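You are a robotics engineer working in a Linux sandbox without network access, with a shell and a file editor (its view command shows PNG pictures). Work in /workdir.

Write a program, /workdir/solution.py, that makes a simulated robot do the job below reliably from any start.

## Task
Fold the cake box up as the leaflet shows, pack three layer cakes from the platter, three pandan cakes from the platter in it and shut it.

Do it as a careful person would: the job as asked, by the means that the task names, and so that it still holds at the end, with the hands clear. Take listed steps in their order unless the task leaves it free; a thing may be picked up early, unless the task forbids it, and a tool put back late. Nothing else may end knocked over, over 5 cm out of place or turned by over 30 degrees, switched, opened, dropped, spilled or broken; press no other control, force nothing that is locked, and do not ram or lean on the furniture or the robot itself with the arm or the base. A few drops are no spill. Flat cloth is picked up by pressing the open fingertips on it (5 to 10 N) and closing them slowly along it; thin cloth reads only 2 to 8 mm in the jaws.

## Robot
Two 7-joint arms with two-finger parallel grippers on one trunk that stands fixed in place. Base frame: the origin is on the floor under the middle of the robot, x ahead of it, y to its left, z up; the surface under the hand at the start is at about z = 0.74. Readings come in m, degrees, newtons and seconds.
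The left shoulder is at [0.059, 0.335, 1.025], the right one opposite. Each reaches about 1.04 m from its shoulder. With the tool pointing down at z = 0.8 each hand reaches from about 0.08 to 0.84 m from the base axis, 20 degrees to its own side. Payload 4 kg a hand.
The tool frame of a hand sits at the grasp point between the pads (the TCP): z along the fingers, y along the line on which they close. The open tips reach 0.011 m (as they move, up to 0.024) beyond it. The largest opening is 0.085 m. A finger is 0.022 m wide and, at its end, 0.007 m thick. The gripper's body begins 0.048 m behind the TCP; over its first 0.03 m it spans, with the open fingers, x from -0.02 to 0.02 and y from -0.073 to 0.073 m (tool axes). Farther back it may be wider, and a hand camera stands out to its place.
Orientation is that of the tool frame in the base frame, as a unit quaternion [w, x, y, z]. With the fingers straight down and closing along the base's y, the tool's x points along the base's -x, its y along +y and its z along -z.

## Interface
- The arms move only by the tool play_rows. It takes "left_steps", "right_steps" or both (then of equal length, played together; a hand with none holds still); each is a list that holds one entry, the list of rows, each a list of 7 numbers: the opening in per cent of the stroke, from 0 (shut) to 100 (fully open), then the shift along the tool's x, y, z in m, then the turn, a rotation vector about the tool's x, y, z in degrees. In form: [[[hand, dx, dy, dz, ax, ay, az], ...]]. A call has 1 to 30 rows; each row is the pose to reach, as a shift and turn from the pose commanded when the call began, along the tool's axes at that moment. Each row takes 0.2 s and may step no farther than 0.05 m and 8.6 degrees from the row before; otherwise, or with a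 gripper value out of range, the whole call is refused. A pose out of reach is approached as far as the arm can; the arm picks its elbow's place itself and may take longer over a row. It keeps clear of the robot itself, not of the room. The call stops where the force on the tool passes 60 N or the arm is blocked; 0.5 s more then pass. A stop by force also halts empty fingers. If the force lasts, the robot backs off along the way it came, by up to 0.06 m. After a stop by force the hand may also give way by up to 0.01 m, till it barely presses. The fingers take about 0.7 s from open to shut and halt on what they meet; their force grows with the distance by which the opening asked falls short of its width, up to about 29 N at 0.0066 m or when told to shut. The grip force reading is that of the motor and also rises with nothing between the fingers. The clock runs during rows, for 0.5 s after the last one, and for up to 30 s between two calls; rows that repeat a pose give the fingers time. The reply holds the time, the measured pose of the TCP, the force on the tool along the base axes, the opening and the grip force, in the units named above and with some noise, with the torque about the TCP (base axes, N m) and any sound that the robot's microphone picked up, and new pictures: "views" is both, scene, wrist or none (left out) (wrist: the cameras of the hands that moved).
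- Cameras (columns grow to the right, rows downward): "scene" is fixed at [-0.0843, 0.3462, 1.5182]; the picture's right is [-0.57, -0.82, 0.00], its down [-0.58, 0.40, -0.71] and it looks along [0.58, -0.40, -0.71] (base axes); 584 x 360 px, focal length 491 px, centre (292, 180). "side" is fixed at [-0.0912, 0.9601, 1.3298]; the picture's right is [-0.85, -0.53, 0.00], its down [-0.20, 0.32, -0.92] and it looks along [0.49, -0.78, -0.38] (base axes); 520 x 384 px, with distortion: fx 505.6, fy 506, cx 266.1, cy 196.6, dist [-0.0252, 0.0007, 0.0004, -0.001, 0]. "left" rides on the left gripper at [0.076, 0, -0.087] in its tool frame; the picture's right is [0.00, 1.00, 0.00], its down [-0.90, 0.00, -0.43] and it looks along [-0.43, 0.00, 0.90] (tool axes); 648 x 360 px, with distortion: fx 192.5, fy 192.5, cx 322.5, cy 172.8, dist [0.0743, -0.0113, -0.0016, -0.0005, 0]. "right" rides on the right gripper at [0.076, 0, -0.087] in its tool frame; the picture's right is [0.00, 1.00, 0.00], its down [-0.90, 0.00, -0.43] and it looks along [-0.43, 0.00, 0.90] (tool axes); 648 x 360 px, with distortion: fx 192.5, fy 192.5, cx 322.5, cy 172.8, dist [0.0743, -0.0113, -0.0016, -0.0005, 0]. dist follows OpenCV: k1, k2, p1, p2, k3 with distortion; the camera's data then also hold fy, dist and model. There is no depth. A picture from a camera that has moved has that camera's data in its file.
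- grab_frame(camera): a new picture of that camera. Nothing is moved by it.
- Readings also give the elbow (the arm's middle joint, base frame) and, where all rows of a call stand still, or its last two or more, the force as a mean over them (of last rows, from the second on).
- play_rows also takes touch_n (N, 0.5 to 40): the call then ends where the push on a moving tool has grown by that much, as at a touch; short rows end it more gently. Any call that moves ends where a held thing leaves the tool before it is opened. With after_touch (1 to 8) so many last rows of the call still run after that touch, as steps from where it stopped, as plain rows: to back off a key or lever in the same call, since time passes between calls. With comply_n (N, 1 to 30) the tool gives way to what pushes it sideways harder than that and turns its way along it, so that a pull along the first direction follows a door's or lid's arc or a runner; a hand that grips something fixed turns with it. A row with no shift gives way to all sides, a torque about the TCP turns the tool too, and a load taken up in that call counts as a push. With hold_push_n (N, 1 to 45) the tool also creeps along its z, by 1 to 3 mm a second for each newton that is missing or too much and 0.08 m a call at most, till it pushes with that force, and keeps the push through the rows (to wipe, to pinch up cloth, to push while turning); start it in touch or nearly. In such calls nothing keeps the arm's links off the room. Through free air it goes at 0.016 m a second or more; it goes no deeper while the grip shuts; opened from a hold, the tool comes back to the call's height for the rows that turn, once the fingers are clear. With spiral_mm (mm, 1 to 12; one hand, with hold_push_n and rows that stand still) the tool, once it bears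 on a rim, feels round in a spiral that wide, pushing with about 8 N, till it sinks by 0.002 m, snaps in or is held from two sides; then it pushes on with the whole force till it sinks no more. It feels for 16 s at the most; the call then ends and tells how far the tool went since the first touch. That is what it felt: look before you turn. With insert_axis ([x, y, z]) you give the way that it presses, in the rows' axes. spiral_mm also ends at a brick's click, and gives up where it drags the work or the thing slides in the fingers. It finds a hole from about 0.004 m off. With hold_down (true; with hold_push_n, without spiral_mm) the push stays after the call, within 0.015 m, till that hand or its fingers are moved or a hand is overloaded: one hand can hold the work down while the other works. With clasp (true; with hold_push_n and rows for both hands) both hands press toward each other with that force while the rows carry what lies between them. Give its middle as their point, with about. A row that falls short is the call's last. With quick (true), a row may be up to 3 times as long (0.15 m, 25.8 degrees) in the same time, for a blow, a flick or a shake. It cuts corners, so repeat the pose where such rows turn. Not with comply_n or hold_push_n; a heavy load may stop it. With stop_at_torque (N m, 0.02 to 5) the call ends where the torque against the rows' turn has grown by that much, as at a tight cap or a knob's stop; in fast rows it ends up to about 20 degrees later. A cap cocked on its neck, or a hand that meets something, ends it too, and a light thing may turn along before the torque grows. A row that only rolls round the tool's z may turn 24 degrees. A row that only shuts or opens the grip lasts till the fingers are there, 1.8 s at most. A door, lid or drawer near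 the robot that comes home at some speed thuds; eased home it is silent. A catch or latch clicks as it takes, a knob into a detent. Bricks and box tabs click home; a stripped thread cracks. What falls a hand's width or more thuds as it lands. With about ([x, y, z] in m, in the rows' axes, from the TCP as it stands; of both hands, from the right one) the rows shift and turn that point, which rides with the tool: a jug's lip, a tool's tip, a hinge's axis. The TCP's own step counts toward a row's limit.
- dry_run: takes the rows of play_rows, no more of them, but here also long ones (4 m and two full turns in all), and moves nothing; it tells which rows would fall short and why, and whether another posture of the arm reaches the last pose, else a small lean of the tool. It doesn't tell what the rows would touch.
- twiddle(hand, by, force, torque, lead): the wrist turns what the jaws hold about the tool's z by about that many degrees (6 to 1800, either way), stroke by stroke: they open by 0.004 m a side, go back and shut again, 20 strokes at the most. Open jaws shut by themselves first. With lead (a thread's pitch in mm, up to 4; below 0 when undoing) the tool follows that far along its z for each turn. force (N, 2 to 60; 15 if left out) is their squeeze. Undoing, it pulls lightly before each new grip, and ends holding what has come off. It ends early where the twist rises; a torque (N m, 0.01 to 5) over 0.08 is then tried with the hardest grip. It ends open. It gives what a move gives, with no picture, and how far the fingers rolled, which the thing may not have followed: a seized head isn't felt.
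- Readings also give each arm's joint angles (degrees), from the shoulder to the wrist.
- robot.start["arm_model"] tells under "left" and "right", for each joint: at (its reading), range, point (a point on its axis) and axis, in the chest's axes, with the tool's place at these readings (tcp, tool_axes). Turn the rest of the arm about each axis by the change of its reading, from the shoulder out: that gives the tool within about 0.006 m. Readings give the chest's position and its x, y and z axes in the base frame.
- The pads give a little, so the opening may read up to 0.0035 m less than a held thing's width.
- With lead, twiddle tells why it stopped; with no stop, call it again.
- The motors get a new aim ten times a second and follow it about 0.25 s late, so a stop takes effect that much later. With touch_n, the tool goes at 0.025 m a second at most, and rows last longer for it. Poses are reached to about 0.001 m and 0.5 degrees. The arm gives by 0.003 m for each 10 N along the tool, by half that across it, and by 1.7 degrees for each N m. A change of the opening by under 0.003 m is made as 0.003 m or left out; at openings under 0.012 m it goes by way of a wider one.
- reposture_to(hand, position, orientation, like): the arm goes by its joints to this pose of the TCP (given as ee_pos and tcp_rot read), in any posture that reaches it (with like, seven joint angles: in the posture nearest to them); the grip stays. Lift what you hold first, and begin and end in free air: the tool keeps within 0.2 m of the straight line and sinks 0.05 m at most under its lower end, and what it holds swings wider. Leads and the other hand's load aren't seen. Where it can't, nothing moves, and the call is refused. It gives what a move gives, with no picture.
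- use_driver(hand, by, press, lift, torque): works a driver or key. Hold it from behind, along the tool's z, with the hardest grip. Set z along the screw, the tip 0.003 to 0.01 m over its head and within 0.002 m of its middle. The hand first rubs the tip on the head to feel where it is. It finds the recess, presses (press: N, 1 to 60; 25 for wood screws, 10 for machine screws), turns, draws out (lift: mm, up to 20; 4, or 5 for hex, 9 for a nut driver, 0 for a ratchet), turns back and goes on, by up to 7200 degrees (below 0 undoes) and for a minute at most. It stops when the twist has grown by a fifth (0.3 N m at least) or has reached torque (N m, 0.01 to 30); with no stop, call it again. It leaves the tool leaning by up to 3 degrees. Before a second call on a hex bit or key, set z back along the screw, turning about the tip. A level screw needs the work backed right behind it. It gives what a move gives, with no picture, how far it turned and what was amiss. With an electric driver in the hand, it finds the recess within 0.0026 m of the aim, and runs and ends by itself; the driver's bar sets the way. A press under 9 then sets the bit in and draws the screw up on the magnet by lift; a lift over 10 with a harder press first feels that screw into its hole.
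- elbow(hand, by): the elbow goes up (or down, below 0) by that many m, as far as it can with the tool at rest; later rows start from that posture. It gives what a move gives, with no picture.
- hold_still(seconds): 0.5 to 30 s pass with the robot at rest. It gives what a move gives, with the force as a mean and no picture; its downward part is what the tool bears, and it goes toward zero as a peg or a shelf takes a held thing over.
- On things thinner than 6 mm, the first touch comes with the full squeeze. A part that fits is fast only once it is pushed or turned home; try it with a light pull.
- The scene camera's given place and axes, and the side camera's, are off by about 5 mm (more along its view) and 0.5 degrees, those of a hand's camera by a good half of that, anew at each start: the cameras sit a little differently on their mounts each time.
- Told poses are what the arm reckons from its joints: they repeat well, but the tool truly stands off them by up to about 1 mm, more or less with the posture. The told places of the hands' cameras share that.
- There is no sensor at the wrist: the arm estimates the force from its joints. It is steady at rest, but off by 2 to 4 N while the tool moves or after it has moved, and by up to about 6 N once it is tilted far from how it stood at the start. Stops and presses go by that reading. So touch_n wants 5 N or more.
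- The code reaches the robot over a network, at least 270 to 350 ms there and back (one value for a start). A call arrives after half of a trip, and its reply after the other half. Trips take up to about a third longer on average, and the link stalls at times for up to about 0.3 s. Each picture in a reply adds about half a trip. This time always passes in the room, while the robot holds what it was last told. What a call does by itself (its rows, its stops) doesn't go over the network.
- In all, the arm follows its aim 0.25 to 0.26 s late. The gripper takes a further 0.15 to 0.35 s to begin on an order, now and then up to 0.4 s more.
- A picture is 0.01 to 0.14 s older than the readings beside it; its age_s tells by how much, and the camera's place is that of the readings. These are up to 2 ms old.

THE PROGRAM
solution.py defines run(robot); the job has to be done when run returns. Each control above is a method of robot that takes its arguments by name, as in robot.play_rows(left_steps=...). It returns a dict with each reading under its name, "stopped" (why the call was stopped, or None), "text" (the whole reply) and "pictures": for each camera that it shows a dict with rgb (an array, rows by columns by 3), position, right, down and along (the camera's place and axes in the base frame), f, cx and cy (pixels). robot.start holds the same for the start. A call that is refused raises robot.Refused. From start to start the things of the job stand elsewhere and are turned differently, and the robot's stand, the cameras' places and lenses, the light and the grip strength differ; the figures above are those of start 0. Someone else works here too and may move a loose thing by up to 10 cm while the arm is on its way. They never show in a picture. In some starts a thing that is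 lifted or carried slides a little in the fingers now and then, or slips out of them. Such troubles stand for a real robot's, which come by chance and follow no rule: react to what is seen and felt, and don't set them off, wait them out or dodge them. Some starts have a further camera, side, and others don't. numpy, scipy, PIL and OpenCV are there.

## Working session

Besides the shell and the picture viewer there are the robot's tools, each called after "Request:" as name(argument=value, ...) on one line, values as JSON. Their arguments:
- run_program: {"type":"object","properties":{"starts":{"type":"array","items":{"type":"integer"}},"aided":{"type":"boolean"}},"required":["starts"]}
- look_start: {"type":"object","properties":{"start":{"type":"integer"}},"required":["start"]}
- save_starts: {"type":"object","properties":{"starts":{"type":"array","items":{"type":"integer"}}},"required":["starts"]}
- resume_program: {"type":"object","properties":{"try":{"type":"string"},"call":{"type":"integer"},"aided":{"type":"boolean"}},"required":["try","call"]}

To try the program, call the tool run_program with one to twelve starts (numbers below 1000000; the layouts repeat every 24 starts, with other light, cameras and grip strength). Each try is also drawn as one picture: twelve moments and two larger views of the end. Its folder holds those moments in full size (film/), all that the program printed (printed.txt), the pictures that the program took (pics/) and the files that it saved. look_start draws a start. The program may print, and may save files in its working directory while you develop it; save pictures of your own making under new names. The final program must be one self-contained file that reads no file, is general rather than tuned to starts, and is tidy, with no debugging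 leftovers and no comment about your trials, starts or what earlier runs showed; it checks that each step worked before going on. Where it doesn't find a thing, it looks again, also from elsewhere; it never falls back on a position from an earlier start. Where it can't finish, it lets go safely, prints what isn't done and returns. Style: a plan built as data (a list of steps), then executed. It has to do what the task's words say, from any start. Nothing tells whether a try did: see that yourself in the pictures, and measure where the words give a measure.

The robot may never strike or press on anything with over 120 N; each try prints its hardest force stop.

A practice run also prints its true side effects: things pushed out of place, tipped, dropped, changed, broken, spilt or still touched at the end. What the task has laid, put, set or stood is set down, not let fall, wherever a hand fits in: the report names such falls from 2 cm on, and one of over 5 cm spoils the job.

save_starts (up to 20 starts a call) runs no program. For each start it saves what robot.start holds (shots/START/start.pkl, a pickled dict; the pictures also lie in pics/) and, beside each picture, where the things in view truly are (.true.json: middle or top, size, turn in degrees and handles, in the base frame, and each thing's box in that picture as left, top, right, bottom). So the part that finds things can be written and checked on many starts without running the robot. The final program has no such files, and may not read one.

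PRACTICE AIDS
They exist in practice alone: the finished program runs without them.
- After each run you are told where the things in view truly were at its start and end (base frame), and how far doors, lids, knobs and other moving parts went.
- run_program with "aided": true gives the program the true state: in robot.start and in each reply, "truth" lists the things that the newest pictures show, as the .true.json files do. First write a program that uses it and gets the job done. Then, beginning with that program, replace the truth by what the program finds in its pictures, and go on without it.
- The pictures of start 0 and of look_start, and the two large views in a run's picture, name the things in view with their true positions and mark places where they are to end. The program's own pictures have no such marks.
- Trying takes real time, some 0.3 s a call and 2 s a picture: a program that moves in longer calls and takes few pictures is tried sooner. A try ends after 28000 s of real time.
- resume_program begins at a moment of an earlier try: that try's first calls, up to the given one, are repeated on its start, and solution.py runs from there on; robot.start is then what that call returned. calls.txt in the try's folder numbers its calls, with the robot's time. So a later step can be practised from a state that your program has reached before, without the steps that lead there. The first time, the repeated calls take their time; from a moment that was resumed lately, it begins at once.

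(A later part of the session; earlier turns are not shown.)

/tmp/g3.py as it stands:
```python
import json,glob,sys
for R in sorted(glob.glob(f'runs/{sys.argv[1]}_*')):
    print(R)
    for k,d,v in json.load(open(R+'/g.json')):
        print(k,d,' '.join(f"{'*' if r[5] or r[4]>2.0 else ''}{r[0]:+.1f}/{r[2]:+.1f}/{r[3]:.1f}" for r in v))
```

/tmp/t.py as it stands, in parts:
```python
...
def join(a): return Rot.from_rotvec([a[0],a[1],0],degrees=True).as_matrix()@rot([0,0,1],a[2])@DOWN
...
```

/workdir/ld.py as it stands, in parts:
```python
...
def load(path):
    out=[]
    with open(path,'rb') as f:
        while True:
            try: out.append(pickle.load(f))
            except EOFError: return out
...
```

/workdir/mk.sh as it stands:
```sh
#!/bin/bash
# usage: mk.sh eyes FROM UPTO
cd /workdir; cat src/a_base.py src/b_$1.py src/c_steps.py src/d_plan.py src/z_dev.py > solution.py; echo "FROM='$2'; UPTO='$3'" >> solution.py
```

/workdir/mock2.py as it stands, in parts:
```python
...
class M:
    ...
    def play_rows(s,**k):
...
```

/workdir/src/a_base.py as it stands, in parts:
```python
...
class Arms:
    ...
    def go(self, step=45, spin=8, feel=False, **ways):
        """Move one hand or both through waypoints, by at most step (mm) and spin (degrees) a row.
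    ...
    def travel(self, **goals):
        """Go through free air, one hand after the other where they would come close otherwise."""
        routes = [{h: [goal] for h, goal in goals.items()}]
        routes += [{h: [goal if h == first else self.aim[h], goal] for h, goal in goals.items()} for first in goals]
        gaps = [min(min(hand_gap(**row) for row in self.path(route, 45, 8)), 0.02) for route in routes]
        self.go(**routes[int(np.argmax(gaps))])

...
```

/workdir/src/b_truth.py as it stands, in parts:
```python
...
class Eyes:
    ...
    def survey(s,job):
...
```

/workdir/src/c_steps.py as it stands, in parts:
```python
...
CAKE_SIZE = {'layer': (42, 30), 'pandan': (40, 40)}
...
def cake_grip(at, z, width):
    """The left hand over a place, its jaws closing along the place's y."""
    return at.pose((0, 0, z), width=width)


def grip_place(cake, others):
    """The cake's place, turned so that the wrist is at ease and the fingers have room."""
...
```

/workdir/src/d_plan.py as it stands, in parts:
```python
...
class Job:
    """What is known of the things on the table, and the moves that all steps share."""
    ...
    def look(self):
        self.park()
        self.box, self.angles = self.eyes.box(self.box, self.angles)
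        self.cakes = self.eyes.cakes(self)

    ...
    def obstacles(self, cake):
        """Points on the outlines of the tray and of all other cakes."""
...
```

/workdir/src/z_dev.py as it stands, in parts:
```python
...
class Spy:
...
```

```bash
cd /workdir; python3 /tmp/g3.py 061
```

```text
runs/061_start1
layer -0.15 +0.6/+0.5/1.2 -0.2/-0.5/3.7 +0.0/-0.7/3.2 +0.0/-0.1/2.1 -0.2/+0.3/1.7 +0.0/-0.7/3.2 +0.0/-0.1/2.5 +0.6/+0.5/1.2 -0.2/+0.1/2.4 +0.6/+0.5/0.8 -0.2/+0.1/3.4 +0.6/+0.5/0.9 -0.2/-0.5/3.7 +0.0/-0.1/2.9 +0.6/+0.5/1.6 -0.2/+0.1/2.9 +0.6/+0.5/0.9 -0.2/-0.8/3.9 -0.2/-0.5/3.6 +0.0/-0.9/4.3 -0.2/-0.5/3.6 +0.0/-0.1/2.6
layer 0.05 +0.6/+0.2/1.3 -0.2/+0.8/1.9 +0.0/-0.2/2.4 -0.2/+0.1/2.1 +0.0/-0.2/2.8 +0.6/+0.2/1.1 -0.2/+0.8/1.6 +0.0/-0.8/3.0 +0.0/-0.2/2.9 +0.6/+0.2/1.5 -0.2/+0.8/1.6 +0.6/+0.2/1.6 -0.2/+0.8/1.2 +0.0/-0.2/2.4 +0.6/+0.2/1.2 +0.0/+0.6/1.7 +0.6/+0.2/0.7 -0.2/+0.8/1.7 +0.0/-0.2/3.6 +0.6/+0.2/1.3 -0.2/+0.8/2.2 +0.0/-0.2/2.6
layer 0.25 -0.2/-0.1/1.7 +0.0/+0.3/1.3 +0.6/+0.1/1.3 -0.2/+0.6/1.2 +0.6/-1.1/2.8 -0.2/+0.6/1.7 +0.0/+0.3/1.3 -0.2/-0.2/3.1 +0.6/-1.1/3.4 +0.6/+0.1/1.9 -0.2/+0.6/2.0 +0.0/-0.5/3.5 +0.6/-1.1/2.5 -0.2/+0.6/1.2 +0.0/+0.3/1.3 -0.2/-0.1/2.1 +0.0/+0.3/2.1 +0.6/+0.1/1.2 -0.2/+0.6/2.0 +0.6/-0.8/2.6 -0.2/+0.6/1.8 +0.0/+0.7/1.8
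pandan -0.15 +0.1/-0.1/2.8 +0.1/-0.1/2.3 +0.1/-0.1/2.4 +0.1/+0.1/1.7 -0.2/-3.5/24.2 +0.1/-0.9/3.4 +0.1/-0.9/1.7 +0.7/+0.5/0.8 -0.2/+0.5/1.0 -0.2/-0.7/2.7 +0.1/-0.9/2.5 +0.7/+0.5/0.7 -0.2/+0.5/1.4 -0.2/-0.7/2.2 -0.2/+0.5/0.8 -0.2/-0.7/2.1 +0.7/+0.5/1.1 -0.2/+0.5/1.2 -0.2/-0.7/2.6 +0.1/-0.9/2.2 +0.7/+0.5/0.5 -0.2/+0.5/0.9
pandan 0.05 -0.2/+0.8/2.1 +0.1/-0.3/1.7 +0.1/+0.8/1.4 +0.7/+0.2/1.0 -0.2/+0.8/1.9 +0.1/+0.8/1.6 +0.7/+0.2/1.7 -0.2/+0.8/1.2 +0.1/+0.8/0.9 +0.7/+0.2/1.9 -0.2/+0.8/1.8 +0.1/+0.8/1.0 +0.7/+0.2/1.6 -0.2/+0.8/1.0 +0.1/+0.8/1.4 +0.7/+0.2/1.0 -0.2/+0.8/1.8 +0.1/+0.6/1.3 +0.1/-0.7/2.0 +0.1/+0.6/1.6 +0.1/-2.0/24.5 +0.7/+0.2/0.9
pandan 0.25 -0.2/-0.2/1.7 +0.1/+0.3/1.1 +0.7/+0.9/0.3 -0.5/+0.3/1.2 -0.2/+0.7/1.1 +0.1/+0.3/0.8 +0.7/+0.9/0.1 -0.5/+0.3/1.3 -0.2/+0.7/1.1 +0.1/+0.3/1.4 +0.7/+0.9/0.7 -0.5/+0.3/1.0 -0.2/+0.1/0.9 +0.1/+0.3/0.6 +0.7/+0.9/0.6 -0.2/-1.1/2.2 -0.2/+0.1/1.1 +0.1/+0.3/0.8 +0.7/+0.3/0.6 +0.7/+0.9/0.7 -0.2/-4.0/22.7 +0.1/+0.3/0.8
runs/061_start21
layer -0.15 +0.1/-0.3/2.4 +0.6/+0.3/0.7 +0.1/+0.7/1.4 +0.6/+0.3/1.0 -0.4/-0.1/2.3 +0.1/-0.3/1.9 +0.6/+0.3/1.3 -0.4/-0.1/3.4 +0.1/+0.7/1.4 +0.6/+0.3/0.7 -0.4/-0.1/3.2 +0.1/+0.1/1.9 -0.4/-2.5/20.1 +0.6/+0.1/0.0 +0.6/+0.1/0.0 +0.6/+0.1/0.1 +0.6/+0.1/0.1 +0.6/+0.1/0.1 -0.4/+0.7/1.2 -0.4/+0.7/1.4 +0.1/+0.7/0.1 +0.6/+0.1/0.1
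layer 0.05 +0.6/+0.1/1.4 -0.4/-0.2/2.9 *+0.1/+6.8/1.8 +0.6/+0.1/0.9 -0.4/-0.2/2.3 +0.1/-0.8/3.0 +0.1/+0.5/0.9 +0.6/+0.1/2.0 +0.1/+0.5/1.0 +0.6/+0.1/1.4 -0.4/-0.1/2.4 +0.6/+0.1/1.2 -0.4/-0.2/2.7 +0.1/-0.8/2.7 +0.6/+0.1/1.1 -0.4/-0.1/2.5 +0.6/+0.1/1.8 -0.4/-0.1/1.8 -0.4/+0.5/1.7 +0.1/+0.7/0.7 -0.4/+0.5/1.8 +0.1/+0.5/1.8
layer 0.25 -0.4/+0.8/1.4 +0.1/+0.5/1.3 -0.4/+0.8/1.6 +0.1/+0.5/1.3 -0.4/+0.8/2.0 +0.1/+0.5/1.5 -0.4/+0.2/1.5 +0.1/+0.5/1.2 -0.4/+0.8/1.7 +0.1/+0.5/1.4 -0.4/+0.8/1.8 +0.1/+0.5/1.4 -0.4/+0.8/1.4 +0.1/+0.5/1.4 -0.4/+0.8/1.9 +0.1/+0.5/1.2 -0.4/+0.8/1.0 +0.1/+0.5/0.7 -0.4/+0.8/1.2 +0.1/+0.5/1.4 -0.4/+0.8/1.2 +0.1/+0.5/1.2
pandan -0.15 +0.3/+0.8/1.6 -0.2/+0.8/1.4 +0.3/+0.8/1.6 -0.7/+0.1/3.2 -0.2/-0.3/1.9 +0.3/+0.8/0.7 +0.5/-0.1/1.8 -0.2/+0.1/2.2 +0.5/-0.1/2.3 -0.2/+0.8/1.8 +0.3/+0.8/1.6 -0.2/+0.8/1.4 +0.3/+0.8/1.0 -0.2/+0.8/1.5 +0.3/+0.8/0.8 +0.5/-0.1/1.6 -0.2/+0.1/2.5 +0.3/-1.4/17.2 -0.2/-0.6/1.3 +0.5/+0.1/0.8 -0.2/+0.7/0.6 *-0.2/+0.1/0.2
pandan 0.05 -0.2/+0.7/1.5 +0.3/+0.7/1.4 -0.2/+0.7/1.9 +0.3/+0.7/1.4 +0.5/+0.5/0.8 -0.2/+0.7/1.5 +0.3/+0.7/1.1 -0.2/+0.7/1.6 +0.3/+0.7/1.4 +0.5/+0.5/1.8 -0.2/+0.7/1.4 +0.3/+0.7/1.4 -0.2/+0.7/1.0 +0.3/+0.1/1.5 +0.5/+0.5/1.3 -0.2/+0.5/1.7 +0.3/+0.1/0.9 +0.5/+0.5/1.3 -0.2/+0.5/1.5 +0.3/+0.1/1.4 +0.3/+0.1/0.9 -0.2/+0.5/1.2
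pandan 0.25 *+0.3/-0.2/2.0 -0.2/+0.5/1.3 +0.3/+0.5/1.6 -0.2/-0.2/9.1 +0.5/+0.2/1.6 -0.2/+0.5/1.3 +0.3/+0.5/0.8 -0.2/+0.2/2.8 +0.3/+0.5/1.4 -0.2/+0.5/1.3 +0.3/+0.5/1.4 -0.2/+0.2/2.0 -0.2/+0.5/1.5 *+0.3/-0.1/0.3 -0.2/+0.2/3.4 +0.5/+0.2/1.2 -0.2/+0.5/1.3 +0.3/+0.5/1.6 -0.2/-0.2/1.8 +0.5/+0.2/1.2 -0.2/+0.5/1.4 +0.3/+0.5/1.0
runs/061_start3
layer -0.15 *+0.0/+4.0/0.0 +0.4/+0.6/0.5 -0.2/+0.3/1.3 +0.0/+0.6/0.5 +0.0/+0.6/0.8 +0.4/+0.6/0.9 -0.2/-1.6/2.7 +0.0/+0.6/1.7 +0.4/+0.1/0.8 -0.2/+0.3/0.9 -0.2/-1.1/2.3 +0.0/+0.6/0.6 +0.4/+0.6/0.6 +0.4/+0.6/1.0 -0.2/-3.6/20.6 -0.2/+0.1/0.0 -0.2/+0.1/0.1 -0.2/+0.1/0.0 -0.2/+0.1/0.0 -0.2/+0.1/0.1 -0.2/+0.1/0.1 -0.2/+0.1/0.0
layer 0.05 -0.2/+0.1/2.0 +0.0/+0.3/1.3 +0.4/+0.3/0.8 -0.2/+0.6/1.8 +0.4/+0.3/1.3 -0.2/+0.1/1.7 +0.0/+0.3/0.5 +0.4/+0.3/1.2 -0.2/+0.6/1.4 +0.4/+0.3/1.1 -0.2/+0.1/1.9 +0.0/+0.3/1.7 +0.4/+0.3/0.5 -0.2/+0.6/1.7 +0.4/+0.3/0.8 -0.2/+0.1/1.7 +0.0/+0.3/1.5 +0.4/+0.3/0.5 -0.2/+0.6/2.1 +0.4/+0.3/1.0 -0.2/+0.1/1.7 +0.0/+0.3/1.2
layer 0.25 +0.4/+0.1/1.0 +0.0/+0.1/1.1 +0.4/+0.1/1.1 -0.2/-0.1/1.8 +0.0/+0.1/1.3 +0.4/+0.1/1.1 +0.0/+0.1/1.3 +0.4/+0.1/1.2 -0.2/-0.1/1.8 +0.0/+0.1/1.2 +0.4/+0.1/1.1 -0.2/+0.3/1.3 +0.4/+0.1/1.3 -0.2/-0.1/2.1 +0.0/+0.1/1.3 +0.4/+0.1/1.1 +0.0/+0.1/1.3 +0.4/+0.1/1.4 -0.2/-0.1/1.7 +0.0/+0.1/1.5 +0.4/+0.1/1.1 -0.2/+0.3/1.6
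pandan -0.15 *-0.3/+10.2/0.4 -0.3/+0.7/1.0 -0.3/-0.8/2.4 +0.2/+0.6/0.7 +0.2/+0.6/0.8 +0.6/+0.6/0.2 -0.3/+0.7/1.0 -0.3/-0.8/2.1 +0.2/+0.6/1.4 +0.2/+0.6/0.0 +0.6/+0.1/0.0 *-0.7/+0.6/0.1 -0.3/+0.1/1.1 -0.3/+0.7/0.1 -0.3/+0.7/0.1 +0.2/+0.1/0.1 +0.2/+0.1/0.1 +0.2/+0.1/0.1 +0.2/+0.1/0.0 +0.2/+0.1/0.0 +0.2/+0.1/0.1 +0.2/+0.1/0.1
pandan 0.05 +0.2/+0.8/1.7 -0.3/+0.8/1.4 +0.2/+0.8/0.7 +0.6/+0.3/1.4 -0.3/+0.8/2.3 +0.2/+0.8/1.3 -0.7/+1.2/1.5 +0.6/+0.3/1.5 -0.3/+0.8/0.9 +0.2/+0.8/1.0 +0.6/+0.3/1.3 -0.3/+0.8/1.5 +0.2/+0.8/1.6 +0.6/+0.3/0.9 -0.3/+0.8/1.4 +0.2/+0.8/1.7 +0.6/+0.3/1.5 -0.3/+0.8/1.7 +0.2/+0.8/2.1 +0.6/+0.3/1.0 -0.3/+0.8/2.1 +0.2/+0.8/1.3
pandan 0.25 +0.6/-0.2/0.1 +0.6/-0.2/0.0 +0.6/-0.2/0.2 +0.6/-0.2/0.1 +0.6/-0.2/0.0 +0.6/-0.2/0.1 +0.6/-0.2/0.0 +0.6/-0.2/0.1 +0.6/-0.2/0.1 +0.6/-0.2/0.1 +0.6/-0.2/0.1 +0.6/-0.2/0.1 +0.6/-0.2/0.0 +0.6/-0.2/0.1 +0.6/-0.2/0.2 +0.6/-0.2/0.0 +0.6/-0.2/0.1 +0.6/-0.2/0.1 +0.6/-0.2/0.1 +0.6/-0.2/0.0 +0.6/-0.2/0.1 +0.6/-0.2/0.1
runs/061_start4
layer -0.15 +0.1/-0.8/3.7 +0.1/-0.1/3.1 +0.4/-2.5/23.4 +0.1/+0.5/0.9 +0.4/+0.1/0.9 -0.2/+0.5/1.6 +0.1/+0.1/0.9 +0.1/+0.5/0.8 +0.4/+0.8/0.6 -0.2/-1.1/3.1 +0.4/+0.8/0.9 -0.2/-1.1/2.9 +0.4/+0.8/0.3 *-0.2/+0.5/0.1 +0.4/+0.8/0.7 -0.2/+0.5/1.4 +0.1/+0.5/0.9 +0.1/+0.5/1.3 +0.4/+0.8/0.6 -0.2/+0.5/1.1 +0.1/+0.5/1.5 +0.4/+0.1/1.0
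layer 0.05 -0.2/+0.6/1.6 +0.1/-0.3/2.5 -0.2/+0.6/2.5 +0.4/+0.6/1.3 -0.2/+0.6/1.9 +0.1/-0.3/3.3 +0.4/-0.7/3.1 -0.2/+0.6/1.8 +0.1/-0.9/3.9 +0.1/-0.3/3.2 +0.1/-0.3/3.7 +0.4/+0.6/0.7 -0.2/+0.6/1.4 +0.4/+0.6/2.1 -0.2/+0.6/1.7 +0.4/+0.6/1.5 -0.2/+0.6/2.6 +0.4/+0.6/1.7 -0.2/+0.6/2.5 +0.4/+0.6/1.1 -0.2/+0.6/1.4 +0.4/+0.6/1.7
layer 0.25 -0.2/+0.3/1.5 +0.4/+0.3/1.9 -0.2/+0.3/1.8 +0.4/+0.3/1.8 -0.2/+0.3/2.3 +0.4/+0.3/1.6 -0.2/+0.3/2.4 +0.4/+0.3/1.7 -0.2/+0.3/1.7 +0.4/+0.3/1.5 -0.2/+0.3/1.9 +0.4/+0.3/1.6 -0.2/+0.3/2.0 +0.4/+0.3/1.8 -0.2/+0.3/2.1 +0.4/+0.3/1.6 -0.2/+0.3/2.3 +0.4/+0.3/1.6 -0.2/+0.3/1.9 +0.4/+0.3/1.7 -0.2/+0.3/1.9 +0.4/+0.3/1.7
pandan -0.15 +0.2/-0.1/2.3 *+0.2/+0.5/0.3 -0.1/+0.8/0.7 +0.2/+0.5/1.0 +0.2/-0.8/2.4 -0.1/+0.5/1.7 +0.2/+0.5/1.2 *+0.2/+0.5/0.0 +0.5/+0.8/0.6 -0.1/+0.5/1.5 +0.2/+0.5/1.1 +0.2/-3.5/22.2 +0.5/+0.1/0.7 -0.1/+0.5/1.6 *-0.1/+0.8/0.7 +0.2/-1.1/3.2 -0.1/+0.5/1.2 +0.2/+0.5/0.8 +0.2/-1.1/2.2 *-0.1/+0.5/0.3 +0.2/-1.1/2.7 -0.1/+0.5/0.7
pandan 0.05 +0.2/+0.2/1.6 *+0.2/+0.8/0.1 -0.1/+0.6/1.0 +0.2/+0.2/1.1 +0.5/+0.6/1.1 -0.1/+0.2/1.6 +0.2/+0.2/0.2 +0.2/-1.2/2.8 -0.1/+0.2/1.1 +0.2/+0.2/0.9 +0.2/-1.2/2.8 -0.1/+0.2/1.1 +0.2/+0.2/1.5 +0.2/+0.2/0.7 +0.5/+0.6/0.5 -0.1/+0.2/0.9 +0.2/+0.2/1.3 +0.2/+0.2/0.3 +0.5/-0.1/0.4 -0.1/+0.2/1.6 +0.2/+0.2/1.0 +0.2/+0.2/0.6
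pandan 0.25 +0.5/+0.7/1.2 -0.1/+0.3/1.2 +0.2/+0.7/1.4 -0.1/+0.1/3.0 -0.1/+0.1/2.0 +0.5/+0.3/1.5 -0.1/+0.3/1.9 +0.2/+0.7/1.5 -0.7/+0.9/2.1 *+0.2/+0.9/0.2 +0.2/+0.7/1.7 +0.5/+0.3/1.6 -0.1/+0.3/2.0 +0.2/+0.7/1.5 -0.7/+0.9/2.1 +0.2/-2.4/25.4 +0.5/+0.3/0.6 -0.1/+0.3/1.6 +0.2/+0.7/1.0 +0.5/+0.3/1.1 -0.1/+0.3/1.5 +0.2/+0.7/1.3
```

```bash
cd /workdir; python3 - <<'E'
import json,glob,numpy as np
import matplotlib; matplotlib.use('Agg'); import matplotlib.pyplot as plt
fig,ax=plt.subplots(2,4,figsize=(18,9))
for j,R in enumerate(sorted(glob.glob('runs/061_*'))):
    for k,d,v in json.load(open(R+'/g.json')):
        v=np.array(v,float); a=ax[int(k=='pandan'),j]
        a.scatter(v[:,4]+np.random.randn(len(v))*.005,np.clip(v[:,2],-2,2)+np.random.randn(len(v))*.02,c=np.clip(v[:,3],0,5),vmin=0,vmax=5,cmap='jet',marker={-0.15:'v',0.05:'o',0.25:'^'}[d]); a.set_title(R+k); a.grid(True)
plt.tight_layout(); plt.savefig('/tmp/m.png',dpi=75)
E
python3 - <<'E'
import pickle
f=open('/workdir/runs/061_start1/log.pkl','rb'); 
for i in range(12): n,r=pickle.load(f)
print(r['text'])
E
```

```text
clock: 321.1
left_ee_pos: [0.6035, -0.0143, 0.8629]
left_tcp_rot: [-0.001, 0.748, -0.664, 0.002]
left_wrist_force: [1.7, 1.1, -0.9]
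left_ft_torque: [0.01, 0.13, 0.01]
left_width: 0.0441
left_gripper_force: 0.0
left_joint angles: [29.7, 54.9, -6.6, 53.1, 5.7, 72.1, 47.9]
left_elbow: [0.3609, 0.164, 1.267]
right_ee_pos: [0.5111, -0.4375, 0.998]
right_tcp_rot: [-0.004, 1.0, 0.018, 0.0]
right_wrist_force: [1.3, -0.7, -1.1]
right_ft_torque: [0.07, 0.24, 0.05]
right_width: 0.0
right_gripper_force: 34.7
right_joint angles: [-11.2, 23.4, 4.1, 85.9, -2.2, 71.0, 17.7]
right_elbow: [0.2229, -0.3681, 1.411]
left joints allow a turn about the tool's z of: [140.0, -250.0]
chest position: [0.0001, 0.0002, 1.0246]
chest axes: [[1.0, 0.0, -0.0001], [0.0, 1.0, 0.0], [0.0001, 0.0, 1.0]]Traceback (most recent call last):
  File "<stdin>", line 2, in <module>
ModuleNotFoundError: No module named 'matplotlib'
```

View /tmp/m.png

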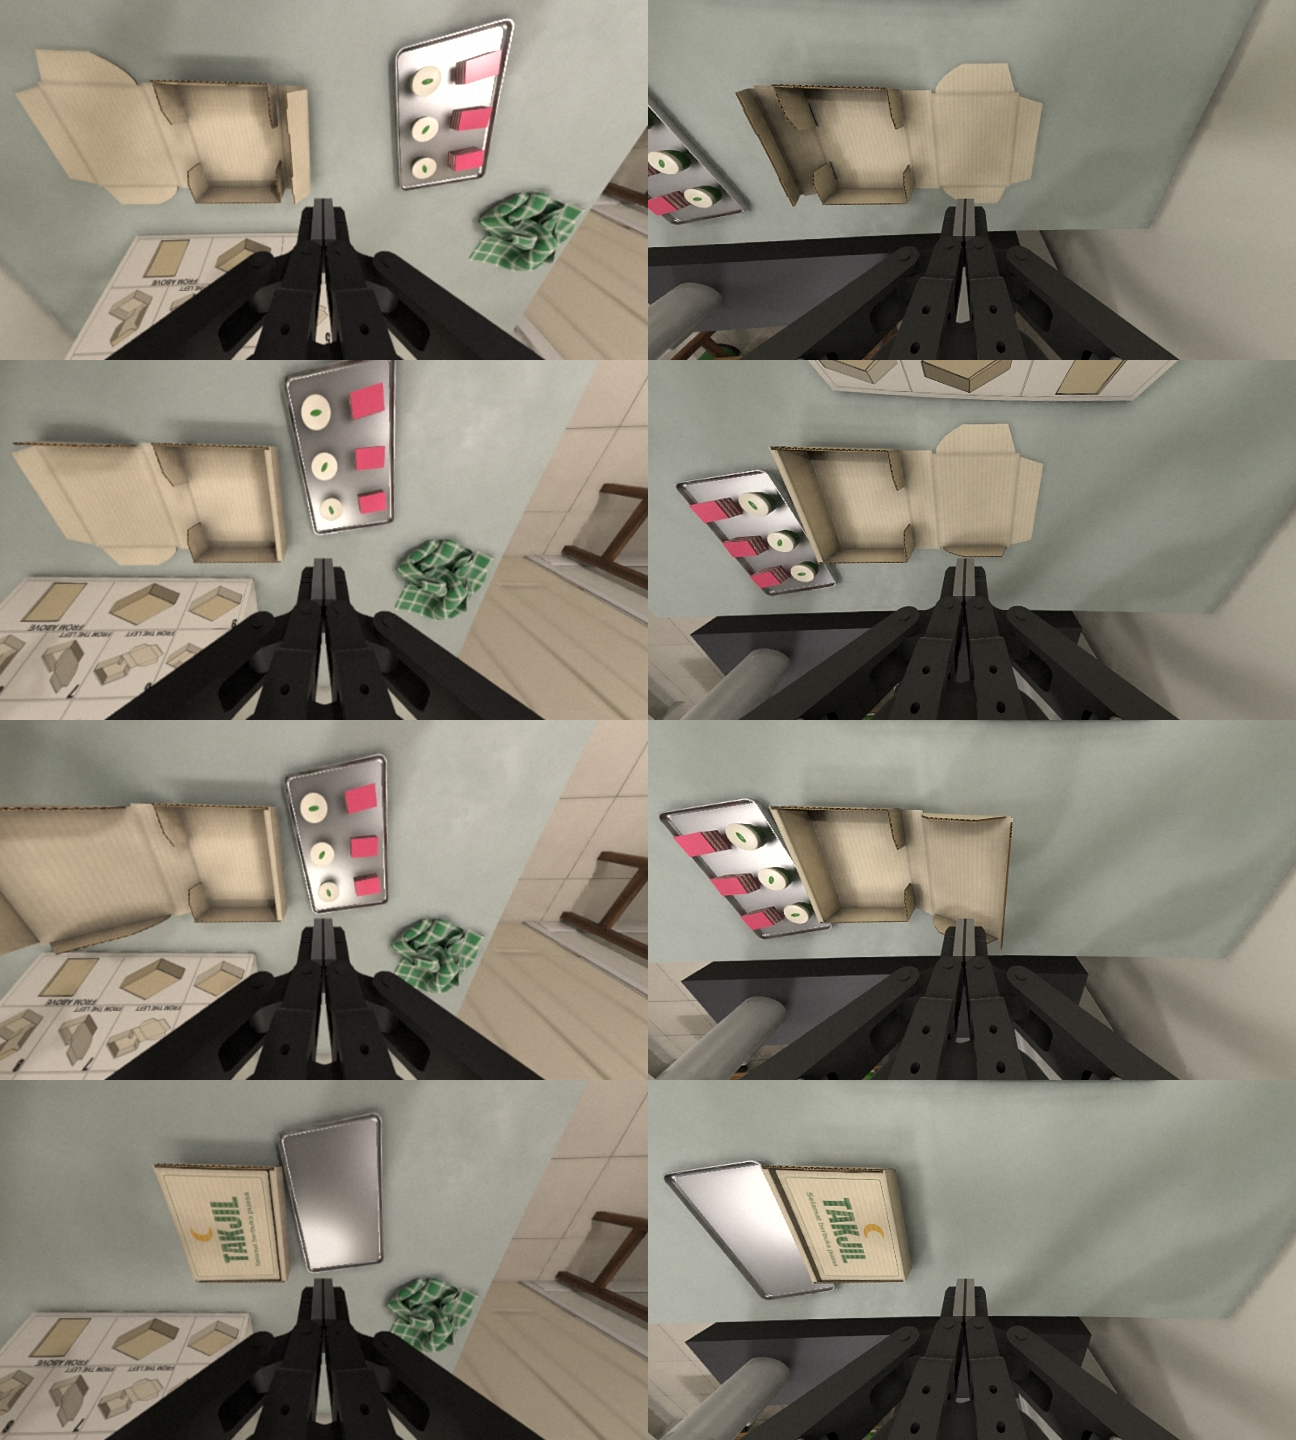

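```bash
cd /workdir; python3 - <<'E'
import json,glob,numpy as np,collections
for R in sorted(glob.glob('runs/061_*')):
    print(R)
    for k,d,v in json.load(open(R+'/g.json')):
        G=collections.defaultdict(list)
        for r in v: G[(round(r[0],1),round(r[1],1))].append(f"{'*' if r[5] else ''}{r[2]:+.1f}@{r[4]:.1f}")
        if R[-1] in '14' and R[-2]=='t': print(' ',k,d,' | '.join(f'{a}: '+' '.join(b[:6]) for a,b in sorted(G.items())))
E
```

```text
runs/061_start1
  layer -0.15 (-0.2, 0.1): +0.3@1.4 +0.1@1.8 -0.8@1.9 | (-0.2, 0.4): -0.5@1.9 +0.1@1.6 +0.1@1.7 -0.5@1.8 -0.5@1.5 -0.5@1.6 | (0.0, -0.5): -0.1@1.6 -0.1@1.5 | (0.0, 0.4): -0.7@1.7 -0.1@1.6 -0.9@1.4 | (0.0, 0.7): -0.7@1.4 -0.1@1.7 | (0.6, 0.1): +0.5@1.4 +0.5@1.5 +0.5@1.5 +0.5@1.4 +0.5@1.4 +0.5@1.6
  layer 0.05 (-0.2, 0.1): +0.1@1.6 | (-0.2, 0.4): +0.8@1.6 +0.8@1.5 +0.8@1.5 +0.8@1.4 +0.8@1.4 +0.8@1.7 | (0.0, -0.5): -0.2@1.5 -0.8@1.4 -0.2@1.7 -0.2@1.6 -0.2@1.6 | (0.0, 0.4): +0.6@1.4 | (0.0, 0.7): -0.2@1.5 -0.2@1.4 | (0.6, 0.1): +0.2@1.5 +0.2@1.6 +0.2@1.5 +0.2@1.4 +0.2@1.5 +0.2@1.5
  layer 0.25 (-0.2, 0.1): -0.1@1.4 +0.6@1.5 -0.2@1.6 -0.1@1.8 | (-0.2, 0.4): +0.6@1.6 +0.6@1.4 +0.6@1.4 +0.6@1.4 +0.6@1.4 | (0.0, -0.5): +0.3@1.4 -0.5@1.4 +0.3@1.5 +0.7@1.4 | (0.0, 0.7): +0.3@1.6 +0.3@1.5 | (0.6, -0.5): -0.8@1.6 | (0.6, 0.1): +0.1@1.5 -1.1@1.5 -1.1@1.5 +0.1@1.5 -1.1@1.5 +0.1@1.4
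  pandan -0.15 (-0.2, -0.4): -3.5@1.5 +0.5@1.4 +0.5@1.4 | (-0.2, -0.1): -0.7@1.4 -0.7@1.6 -0.7@1.6 -0.7@1.9 | (-0.2, 0.8): +0.5@1.4 +0.5@1.5 +0.5@1.4 | (0.1, -0.1): -0.1@1.6 | (0.1, 0.5): -0.1@1.8 -0.1@1.7 +0.1@1.6 -0.9@1.5 -0.9@1.7 -0.9@1.7 | (0.7, 0.5): +0.5@1.6 +0.5@1.5 +0.5@1.5 +0.5@1.4
  pandan 0.05 (-0.2, -0.4): +0.8@1.2 +0.8@1.4 +0.8@1.7 +0.8@1.5 +0.8@1.5 | (-0.2, -0.1): +0.8@1.5 | (0.1, -0.1): +0.8@1.5 +0.8@1.8 +0.8@1.6 +0.8@1.4 +0.8@1.5 +0.6@1.4 | (0.1, 0.5): -0.3@1.6 -0.7@1.9 -2.0@1.4 | (0.7, 0.5): +0.2@1.2 +0.2@1.4 +0.2@1.4 +0.2@1.4 +0.2@1.5 +0.2@1.5
  pandan 0.25 (-0.5, 0.5): +0.3@1.6 +0.3@1.4 +0.3@1.5 | (-0.2, -0.1): +0.7@1.5 +0.7@1.4 +0.1@1.6 +0.1@1.8 | (-0.2, 0.8): -0.2@1.6 -1.1@1.8 -4.0@1.5 | (0.1, -0.1): +0.3@1.7 | (0.1, 0.5): +0.3@1.9 +0.3@1.7 +0.3@1.5 +0.3@1.6 +0.3@1.5 | (0.7, 0.5): +0.9@1.7 +0.9@1.5 +0.9@1.4 +0.9@1.4 +0.3@1.5 +0.9@1.7
runs/061_start21
runs/061_start3
runs/061_start4
  layer -0.15 (-0.2, 0.1): +0.5@1.4 +0.5@1.6 | (-0.2, 0.4): -1.1@1.6 -1.1@1.6 *+0.5@2.0 +0.5@1.5 | (0.1, -0.5): -0.1@1.7 +0.5@1.5 +0.5@1.6 | (0.1, 0.4): -0.8@1.4 +0.5@1.8 +0.1@1.4 +0.5@1.6 +0.5@1.5 | (0.4, 0.1): -2.5@1.4 +0.1@1.5 +0.8@1.5 +0.8@1.6 +0.8@1.4 +0.8@1.6
  layer 0.05 (-0.2, 0.1): +0.6@1.5 +0.6@1.5 | (-0.2, 0.4): +0.6@1.5 +0.6@1.4 +0.6@1.4 +0.6@1.6 +0.6@1.5 +0.6@1.5 | (0.1, -0.5): -0.3@1.5 -0.3@1.7 -0.9@1.4 -0.3@1.9 -0.3@1.6 | (0.4, 0.1): +0.6@1.4 -0.7@1.5 +0.6@1.5 +0.6@1.6 +0.6@1.4 +0.6@1.6
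  layer 0.25 (-0.2, 0.4): +0.3@1.5 +0.3@1.4 +0.3@1.4 +0.3@1.4 +0.3@1.4 +0.3@1.4 | (0.4, 0.1): +0.3@1.4 +0.3@1.5 +0.3@1.4 +0.3@1.5 +0.3@1.6 +0.3@1.5
  pandan -0.15 (-0.1, -0.3): +0.8@1.6 +0.5@1.7 +0.5@1.4 +0.5@1.6 +0.5@1.5 | (-0.1, 0.0): +0.5@1.4 *+0.8@2.1 *+0.5@2.3 | (0.2, 0.0): +0.5@1.5 +0.5@1.6 +0.5@1.5 +0.5@1.6 | (0.2, 0.3): -0.1@1.6 *+0.5@2.2 -0.8@1.8 *+0.5@2.2 -3.5@1.5 -1.1@1.4 | (0.5, 0.3): +0.8@1.5 +0.1@1.7
  pandan 0.05 (-0.1, -0.3): +0.2@1.5 +0.2@1.6 +0.2@1.4 +0.2@1.7 | (-0.1, 0.0): +0.6@1.4 +0.2@1.4 | (0.2, 0.0): +0.2@1.5 +0.2@1.5 +0.2@1.5 +0.2@1.4 +0.2@1.5 +0.2@1.4 | (0.2, 0.3): *+0.8@2.2 +0.2@1.5 -1.2@1.5 -1.2@1.4 +0.2@1.4 +0.2@1.6 | (0.5, 0.3): +0.6@1.4 +0.6@1.4 -0.1@1.5
  pandan 0.25 (-0.7, 0.3): +0.9@1.6 +0.9@1.7 | (-0.1, -0.3): +0.1@1.6 +0.3@1.5 | (-0.1, 0.0): +0.3@1.5 +0.3@1.7 +0.3@1.5 +0.3@1.6 | (-0.1, 0.9): +0.1@1.6 | (0.2, 0.0): *+0.9@2.1 +0.7@1.5 -2.4@1.4 +0.7@1.5 +0.7@1.5 | (0.2, 0.3): +0.7@1.4 +0.7@1.4 +0.7@1.5 | (0.5, 0.3): +0.7@1.5 +0.3@1.5 +0.3@1.8 +0.3@1.4 +0.3@1.5
```

```bash
cd /workdir; cat > solution.py <<'E'
import json
import numpy as np
def run(robot):
    out=[]
    def play(*ws): return round(robot.play_rows(left_steps=[[[w/0.85,0,0,0,0,0,0] for w in ws]])['left_width']*1000,1)
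    for a0,W in((27,44),(36.6,54)):
        for k in range(4):
            if k<2: play(85,W)
            else: robot.play_rows(left_steps=[[[w/0.85,0,0,0.002*(i%2),0,0,0] for i,w in enumerate((50,40,36,32,28,28))]])
            out.append([a0,k,[play(W,a0+0.1*i) for i in list(range(18))+list(range(17,-1,-1))]])
        out.append([a0,'anchor',[(play(85,W),play(a0+0.5)) for i in range(8)]])
        out.append([a0,'anchor0',[(play(0,W),play(a0+0.5)) for i in range(8)]])
    json.dump(out,open('g.json','w'))
E
```

```text
(no output)
```

Request:
run_program(starts=[1,4], aided=true)

```text
start 1: the program ran to its end; ended at 764 s after 360 calls; force stops 0; side effects: none; picture: runs/062_start1/film.png
truly, at the start (base frame, m): cake box middle [0.479, -0.254, 0.741], turned -178.0 degrees; layer cake middle [0.533, -0.017, 0.755], turned 88.0 degrees; cake box inside top [0.479, -0.256, 0.743], turned -178.0 degrees; layer cake middle [0.603, -0.014, 0.755], turned 97.0 degrees; layer cake middle [0.463, -0.021, 0.755], turned 95.0 degrees; pandan cake middle [0.599, 0.056, 0.755], turned 93.0 degrees; pandan cake middle [0.46, 0.049, 0.755], turned -167.0 degrees; pandan cake middle [0.529, 0.053, 0.755], turned 143.0 degrees; cake box back wall middle [0.483, -0.355, 0.741], turned to -0.0 degrees (shut 90.0, open 0.0); cake box left back ear middle [0.599, -0.35, 0.741], turned to 0.0 degrees (shut 90.0, open 0.0); cake box left side middle [0.595, -0.249, 0.741], turned to 0.0 degrees (shut 90.0, open 0.0); cake box lid middle [0.487, -0.451, 0.741], turned to 0.0 degrees (shut 90.0, open 0.0); cake box left lid wing middle [0.593, -0.45, 0.741], turned to 0.0 degrees (shut 90.0, open 0.0); cake box right back ear middle [0.367, -0.359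, 0.741], turned to 0.0 degrees (shut 90.0, open 0.0); cake box front wall middle [0.475, -0.153, 0.741], turned to -0.0 degrees (shut 90.0, open 0.0); cake box left front ear middle [0.591, -0.147, 0.741], turned to -0.0 degrees (shut 90.0, open 0.0)
truly, at the end (base frame, m): cake box middle [0.479, -0.254, 0.741], turned -178.0 degrees; layer cake middle [0.533, -0.017, 0.755], turned 88.0 degrees; cake box inside top [0.479, -0.256, 0.743], turned -178.0 degrees; layer cake middle [0.603, -0.014, 0.755], turned 97.0 degrees; layer cake middle [0.463, -0.021, 0.755], turned 95.0 degrees; pandan cake middle [0.599, 0.056, 0.755], turned 93.0 degrees; pandan cake middle [0.46, 0.049, 0.755], turned -167.0 degrees; pandan cake middle [0.529, 0.053, 0.755], turned 143.0 degrees; cake box back wall middle [0.483, -0.355, 0.741], turned to -0.0 degrees (shut 90.0, open 0.0); cake box left back ear middle [0.599, -0.35, 0.741], turned to 0.0 degrees (shut 90.0, open 0.0); cake box left side middle [0.595, -0.249, 0.741], turned to 0.0 degrees (shut 90.0, open 0.0); cake box lid middle [0.487, -0.451, 0.741], turned to 0.0 degrees (shut 90.0, open 0.0); cake box left lid wing middle [0.593, -0.45, 0.741], turned to 0.0 degrees (shut 90.0, open 0.0); cake box right back ear middle [0.367, -0.359, 0.741], turned to 0.0 degrees (shut 90.0, open 0.0); cake box front wall middle [0.475, -0.153, 0.741], turned to -0.0 degrees (shut 90.0, open 0.0); platter middle [0.531, 0.017, 0.746], turned 93.0 degrees
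truly, parts that move: cake box back wall turns from 90 (shut) to 0 (open) degrees: -0 at the start, -0 to -0 on the way, -0 at the end; cake box left back ear turns from 90 (shut) to 0 (open) degrees: 0 at the start, 0 to 0 on the way, 0 at the end; cake box left side turns from 90 (shut) to 0 (open) degrees: 0 at the start, 0 to 0 on the way, 0 at the end; cake box lid turns from 90 (shut) to 0 (open) degrees: 0 at the start, 0 to 0 on the way, 0 at the end; cake box left lid wing turns from 90 (shut) to 0 (open) degrees: 0 at the start, 0 to 0 on the way, 0 at the end; cake box right back ear turns from 90 (shut) to 0 (open) degrees: 0 at the start, 0 to 0 on the way, 0 at the end; cake box front wall turns from 90 (shut) to 0 (open) degrees: -0 at the start, -0 to -0 on the way, -0 at the end; cake box left front ear turns from 90 (shut) to 0 (open) degrees: -0 at the start, -0 to -0 on the way, -0 at the end

start 4: the program ran to its end; ended at 758 s after 360 calls; force stops 0; side effects: none; picture: runs/062_start4/film.png
truly, at the start (base frame, m): cake box middle [0.507, -0.235, 0.741], turned 159.0 degrees; layer cake middle [0.403, 0.145, 0.755], turned 117.0 degrees; cake box inside top [0.506, -0.237, 0.743], turned 159.0 degrees; layer cake middle [0.53, 0.204, 0.755], turned 119.0 degrees; layer cake middle [0.466, 0.175, 0.755], turned 110.0 degrees; pandan cake middle [0.501, 0.267, 0.755], turned 115.0 degrees; pandan cake middle [0.437, 0.238, 0.755], turned 165.0 degrees; pandan cake middle [0.373, 0.209, 0.755], turned -145.0 degrees; cake box wall top middle [0.552, -0.114, 0.741], turned to -0.0 degrees (shut 90.0, open 0.0); cake box inner wall middle [0.562, -0.089, 0.741], turned to -0.0 degrees (shut 90.0, open 0.0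); cake box front wall middle [0.543, -0.14, 0.741], turned to -0.0 degrees (shut 90.0, open 0.0); cake box right front ear middle [0.434, -0.099, 0.741], turned to -0.0 degrees (shut 90.0, open 0.0); cake box left front ear middle [0.652, -0.18, 0.741], turned to -0.0 degrees (shut 90.0, open 0.0); cake box right side middle [0.398, -0.194, 0.741], turned to 0.0 degrees (shut 90.0, open 0.0); platter middle [0.452, 0.205, 0.746], turned 115.0 degrees; cake box left side middle [0.616, -0.276, 0.741], turned to 0.0 degrees (shut 90.0, open 0.0)
truly, at the end (base frame, m): cake box middle [0.507, -0.235, 0.741], turned 159.0 degrees; layer cake middle [0.403, 0.145, 0.755], turned 117.0 degrees; cake box inside top [0.506, -0.237, 0.743], turned 159.0 degrees; layer cake middle [0.53, 0.204, 0.755], turned 119.0 degrees; layer cake middle [0.466, 0.175, 0.755], turned 110.0 degrees; pandan cake middle [0.501, 0.267, 0.755], turned 115.0 degrees; pandan cake middle [0.437, 0.238, 0.755], turned 165.0 degrees; pandan cake middle [0.373, 0.209, 0.755], turned -145.0 degrees; cake box wall top middle [0.552, -0.114, 0.741], turned to -0.0 degrees (shut 90.0, open 0.0); cake box inner wall middle [0.562, -0.089, 0.741], turned to -0.0 degrees (shut 90.0, open 0.0); cake box front wall middle [0.543, -0.14, 0.741], turned to -0.0 degrees (shut 90.0, open 0.0); cake box right front ear middle [0.434, -0.099, 0.741], turned to -0.0 degrees (shut 90.0, open 0.0); cake box left front ear middle [0.652, -0.18, 0.741], turned to -0.0 degrees (shut 90.0, open 0.0); cake box right side middle [0.398, -0.194, 0.741], turned to 0.0 degrees (shut 90.0, open 0.0); platter middle [0.452, 0.205, 0.746], turned 115.0 degrees; cake box left side middle [0.616, -0.276, 0.741], turned to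 0.0 degrees (shut 90.0, open 0.0)
truly, parts that move: cake box wall top turns from 90 (shut) to 0 (open) degrees: -0 at the start, -0 to -0 on the way, -0 at the end; cake box inner wall turns from 90 (shut) to 0 (open) degrees: -0 at the start, -0 to -0 on the way, -0 at the end; cake box front wall turns from 90 (shut) to 0 (open) degrees: -0 at the start, -0 to -0 on the way, -0 at the end; cake box right front ear turns from 90 (shut) to 0 (open) degrees: -0 at the start, -0 to -0 on the way, -0 at the end; cake box left front ear turns from 90 (shut) to 0 (open) degrees: -0 at the start, -0 to -0 on the way, -0 at the end; cake box right side turns from 90 (shut) to 0 (open) degrees: 0 at the start, 0 to 0 on the way, 0 at the end; cake box left side turns from 90 (shut) to 0 (open) degrees: 0 at the start, 0 to 0 on the way, 0 at the end
```

```bash
cd /workdir; python3 - <<'E'
import json,glob
for R in sorted(glob.glob('runs/062_*')):
    print(R)
    for a0,k,v in json.load(open(R+'/g.json')):
        if isinstance(k,str): print(a0,k,v)
        else: print(a0,k,' '.join(f'{x:.1f}' for x in v[:18]),'\n       ',' '.join(f'{x:.1f}' for x in v[18:][::-1]))
E
```

```text
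runs/062_start1
27 0 27.3 27.3 27.3 27.3 27.3 27.3 27.3 28.1 28.4 28.4 28.4 28.4 28.4 28.4 28.4 28.7 28.7 28.7 
        27.3 27.3 27.3 27.3 26.7 28.1 28.1 28.1 28.1 28.4 28.1 28.1 28.1 28.1 28.4 28.4 28.7 28.7
27 1 27.3 27.3 27.3 27.3 27.3 27.3 27.3 27.3 28.4 28.4 27.5 28.7 28.7 28.7 28.7 28.7 28.7 28.7 
        27.3 27.3 27.3 27.3 27.3 27.3 27.3 27.3 28.4 28.4 28.1 28.1 28.1 28.7 28.7 28.4 28.4 28.4
27 2 26.7 26.7 26.7 26.7 26.7 27.3 27.3 27.3 28.4 28.4 28.4 28.4 28.4 28.4 28.4 28.4 28.4 28.4 
        27.3 27.3 27.3 27.3 27.3 27.3 28.1 28.1 28.1 28.1 28.1 28.1 28.1 28.7 28.7 28.4 28.4 28.4
27 3 27.3 26.7 26.7 27.3 27.3 28.1 27.3 28.4 28.4 28.1 28.1 28.4 28.4 28.4 28.4 28.4 28.4 28.4 
        27.3 27.3 27.5 27.5 27.5 27.5 27.5 27.5 27.5 27.5 27.5 28.4 28.7 28.7 28.7 28.4 28.4 28.4
27 anchor [[44.4, 27.3], [44.4, 27.3], [44.1, 28.1], [44.1, 28.1], [44.4, 27.5], [44.1, 28.1], [44.4, 27.3], [43.5, 27.5]]
27 anchor0 [[44.4, 27.3], [44.7, 27.5], [44.4, 27.5], [44.7, 27.5], [44.1, 28.1], [44.1, 28.1], [44.4, 27.3], [44.4, 27.3]]
36.6 0 37.1 37.1 37.1 37.1 37.1 37.7 37.7 37.7 37.7 37.7 37.7 37.7 37.7 38.3 38.3 38.3 38.3 38.3 
        36.5 36.5 37.1 37.1 37.1 37.1 37.1 37.1 37.1 37.1 37.1 38.3 38.3 38.3 38.3 38.3 38.3 38.3
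36.6 1 36.5 36.5 37.1 36.8 36.8 36.8 36.8 37.1 37.7 37.7 37.7 37.7 37.7 37.7 37.7 37.7 38.9 38.9 
        37.1 37.1 37.1 37.1 37.1 37.1 37.1 37.1 37.1 37.7 37.7 37.7 37.7 37.7 37.7 37.7 38.9 38.9
36.6 2 36.5 36.5 36.8 36.8 36.8 37.7 37.7 37.1 37.1 38.0 38.0 38.0 38.0 38.0 38.0 38.3 38.3 38.3 
        36.5 36.5 37.1 37.1 37.7 37.7 37.7 37.7 37.7 37.7 37.7 37.7 37.7 37.7 38.3 38.3 38.3 38.3
36.6 3 36.8 36.8 36.8 36.8 37.1 36.8 36.8 37.1 37.1 37.1 37.7 38.0 37.7 38.0 38.3 38.0 38.3 38.3 
        36.8 36.8 36.8 36.8 36.8 37.1 37.1 37.1 37.1 37.1 37.1 38.3 38.0 38.0 38.0 38.0 38.0 38.3
36.6 anchor [[54.5, 37.1], [53.9, 36.8], [54.5, 37.1], [53.9, 37.1], [53.9, 36.8], [54.8, 37.7], [53.9, 36.8], [54.5, 37.1]]
36.6 anchor0 [[53.6, 37.7], [53.9, 36.8], [54.8, 37.7], [54.8, 37.7], [53.9, 37.1], [54.5, 37.1], [53.9, 37.1], [53.9, 37.1]]
runs/062_start4
27 0 27.3 27.3 27.6 27.6 27.6 27.6 27.6 27.6 27.6 27.6 28.5 28.5 28.5 28.5 28.5 28.5 28.5 28.5 
        26.7 26.7 26.7 27.6 27.6 27.9 27.6 27.6 27.6 27.9 27.9 28.5 28.5 28.5 28.5 28.5 28.5 28.5
27 1 27.3 26.7 26.7 27.3 27.3 27.3 27.9 27.9 27.6 27.6 28.5 28.5 28.5 28.5 28.5 28.8 28.8 28.8 
        26.7 26.7 26.7 26.7 27.3 27.9 27.9 27.6 27.6 27.9 27.9 27.9 27.9 27.9 28.8 28.8 28.8 28.8
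27 2 27.3 27.3 27.3 27.3 27.6 27.6 27.6 27.6 27.9 27.9 27.9 27.9 27.9 27.9 28.5 28.5 27.9 29.1 
        27.3 27.3 27.3 27.6 27.6 27.6 27.6 27.6 27.6 27.6 27.6 27.6 28.8 28.5 28.5 27.9 27.9 29.1
27 3 26.7 27.6 27.6 27.6 27.6 27.6 27.6 27.6 27.9 27.9 27.9 27.6 28.8 28.8 28.8 28.8 28.5 28.5 
        27.6 27.6 27.6 27.6 27.6 27.6 27.6 27.6 27.6 27.6 27.6 28.5 28.5 28.5 28.5 28.5 28.5 28.5
27 anchor [[44.4, 27.3], [44.1, 27.3], [44.1, 27.9], [44.4, 27.3], [44.7, 27.6], [44.4, 27.3], [44.4, 27.6], [44.1, 27.6]]
27 anchor0 [[44.7, 27.6], [44.7, 27.6], [44.4, 27.6], [44.4, 27.6], [44.1, 27.9], [44.4, 27.6], [44.1, 27.9], [44.1, 27.9]]
36.6 0 36.3 37.2 37.2 37.2 37.2 37.2 37.2 37.2 37.2 38.1 38.1 38.1 38.1 38.1 38.1 38.1 38.1 38.1 
        37.2 37.2 37.2 37.2 36.9 36.9 36.9 36.9 38.1 38.1 38.1 38.1 38.1 38.1 38.1 38.1 38.1 38.1
36.6 1 36.3 37.2 37.2 37.2 36.9 36.9 37.5 37.5 38.1 37.5 37.5 37.5 37.5 37.5 37.5 37.5 37.5 38.1 
        37.2 37.2 37.2 37.2 37.2 37.2 37.2 37.2 37.2 38.1 38.1 38.1 38.1 38.1 38.1 38.1 38.1 38.1
36.6 2 36.9 36.3 36.3 36.3 37.5 37.5 37.5 37.5 37.2 37.2 37.2 37.2 38.4 38.4 38.4 38.4 38.4 38.4 
        37.2 37.2 37.2 37.2 37.2 37.2 37.2 37.2 37.2 37.2 37.2 38.4 38.4 38.4 38.4 38.4 38.4 38.4
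36.6 3 36.9 36.9 36.9 36.9 37.2 37.2 37.2 36.9 36.9 38.1 37.2 38.4 38.4 38.4 38.4 38.4 38.4 38.1 
        36.3 36.3 36.3 36.3 36.3 37.5 37.5 37.5 37.5 37.2 37.2 38.1 38.4 38.1 38.1 38.1 38.1 38.1
36.6 anchor [[54.0, 37.2], [54.3, 37.2], [54.0, 36.9], [54.0, 37.2], [54.0, 36.9], [54.0, 37.2], [54.0, 36.9], [54.3, 37.2]]
36.6 anchor0 [[54.0, 36.9], [54.0, 36.9], [54.3, 37.2], [54.0, 36.9], [53.7, 36.9], [53.7, 36.9], [53.7, 36.9], [54.0, 36.9]]
```

```bash
cd /workdir; ./mk.sh truth "" ""; cat >> solution.py <<'E'
import json
def run(robot):
    global SPY
    SPY=Spy(robot); job=Job(SPY); job.eyes.survey(job); job.look(); arms=job.arms; out=[]
    def play(*rows): 
        r=robot.play_rows(left_steps=[[[w/0.85,0,0,z/1000,0,0,0] for w,z in rows]]); return r
    for kind in('layer','pandan'):
        for cake,d in zip([c for c in job.cakes if c.kind==kind],(0.1,0.2,0.3)):
            width=CAKE_SIZE[kind][1]; a0={'layer':27.6,'pandan':37}[kind]; rec=[]; W=width+14
            at=grip_place(cake,job.obstacles(cake))
            arms.travel(left=cake_grip(at,100,W)); P=cake_grip(at,13,width-3)._replace(width=W)
            arms.go(step=20,left=P); t=0
            for k in range(14):
                r=play((W,0),(W,-15),(W,-30),(W,-30),(a0,-30)); r0=r['left_width']*1000
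                a=next((a for a in r0+np.arange(0.75,0,-0.2) if play((W,0),(a,0))['left_width']*1000<r0+0.7),r0)-d
                r=play((W,0),(W,15),(W,30),(W,30)); t=r['clock']; e=r['left_width']*1000-W
                r=play((a,0))
                rec.append([round(v,2) for v in (a-r0,e,r['left_width']*1000-a,r['left_gripper_force'],r['clock']-t,bool(r['stopped']),r0)])
                if r['stopped']: robot.hold_still(seconds=0.5)
            play((W,0)); arms.go(left=cake_grip(at,100,W)); out.append([kind,d,rec])
    json.dump(out,open('g.json','w'))
E
```

```text
(no output)
```

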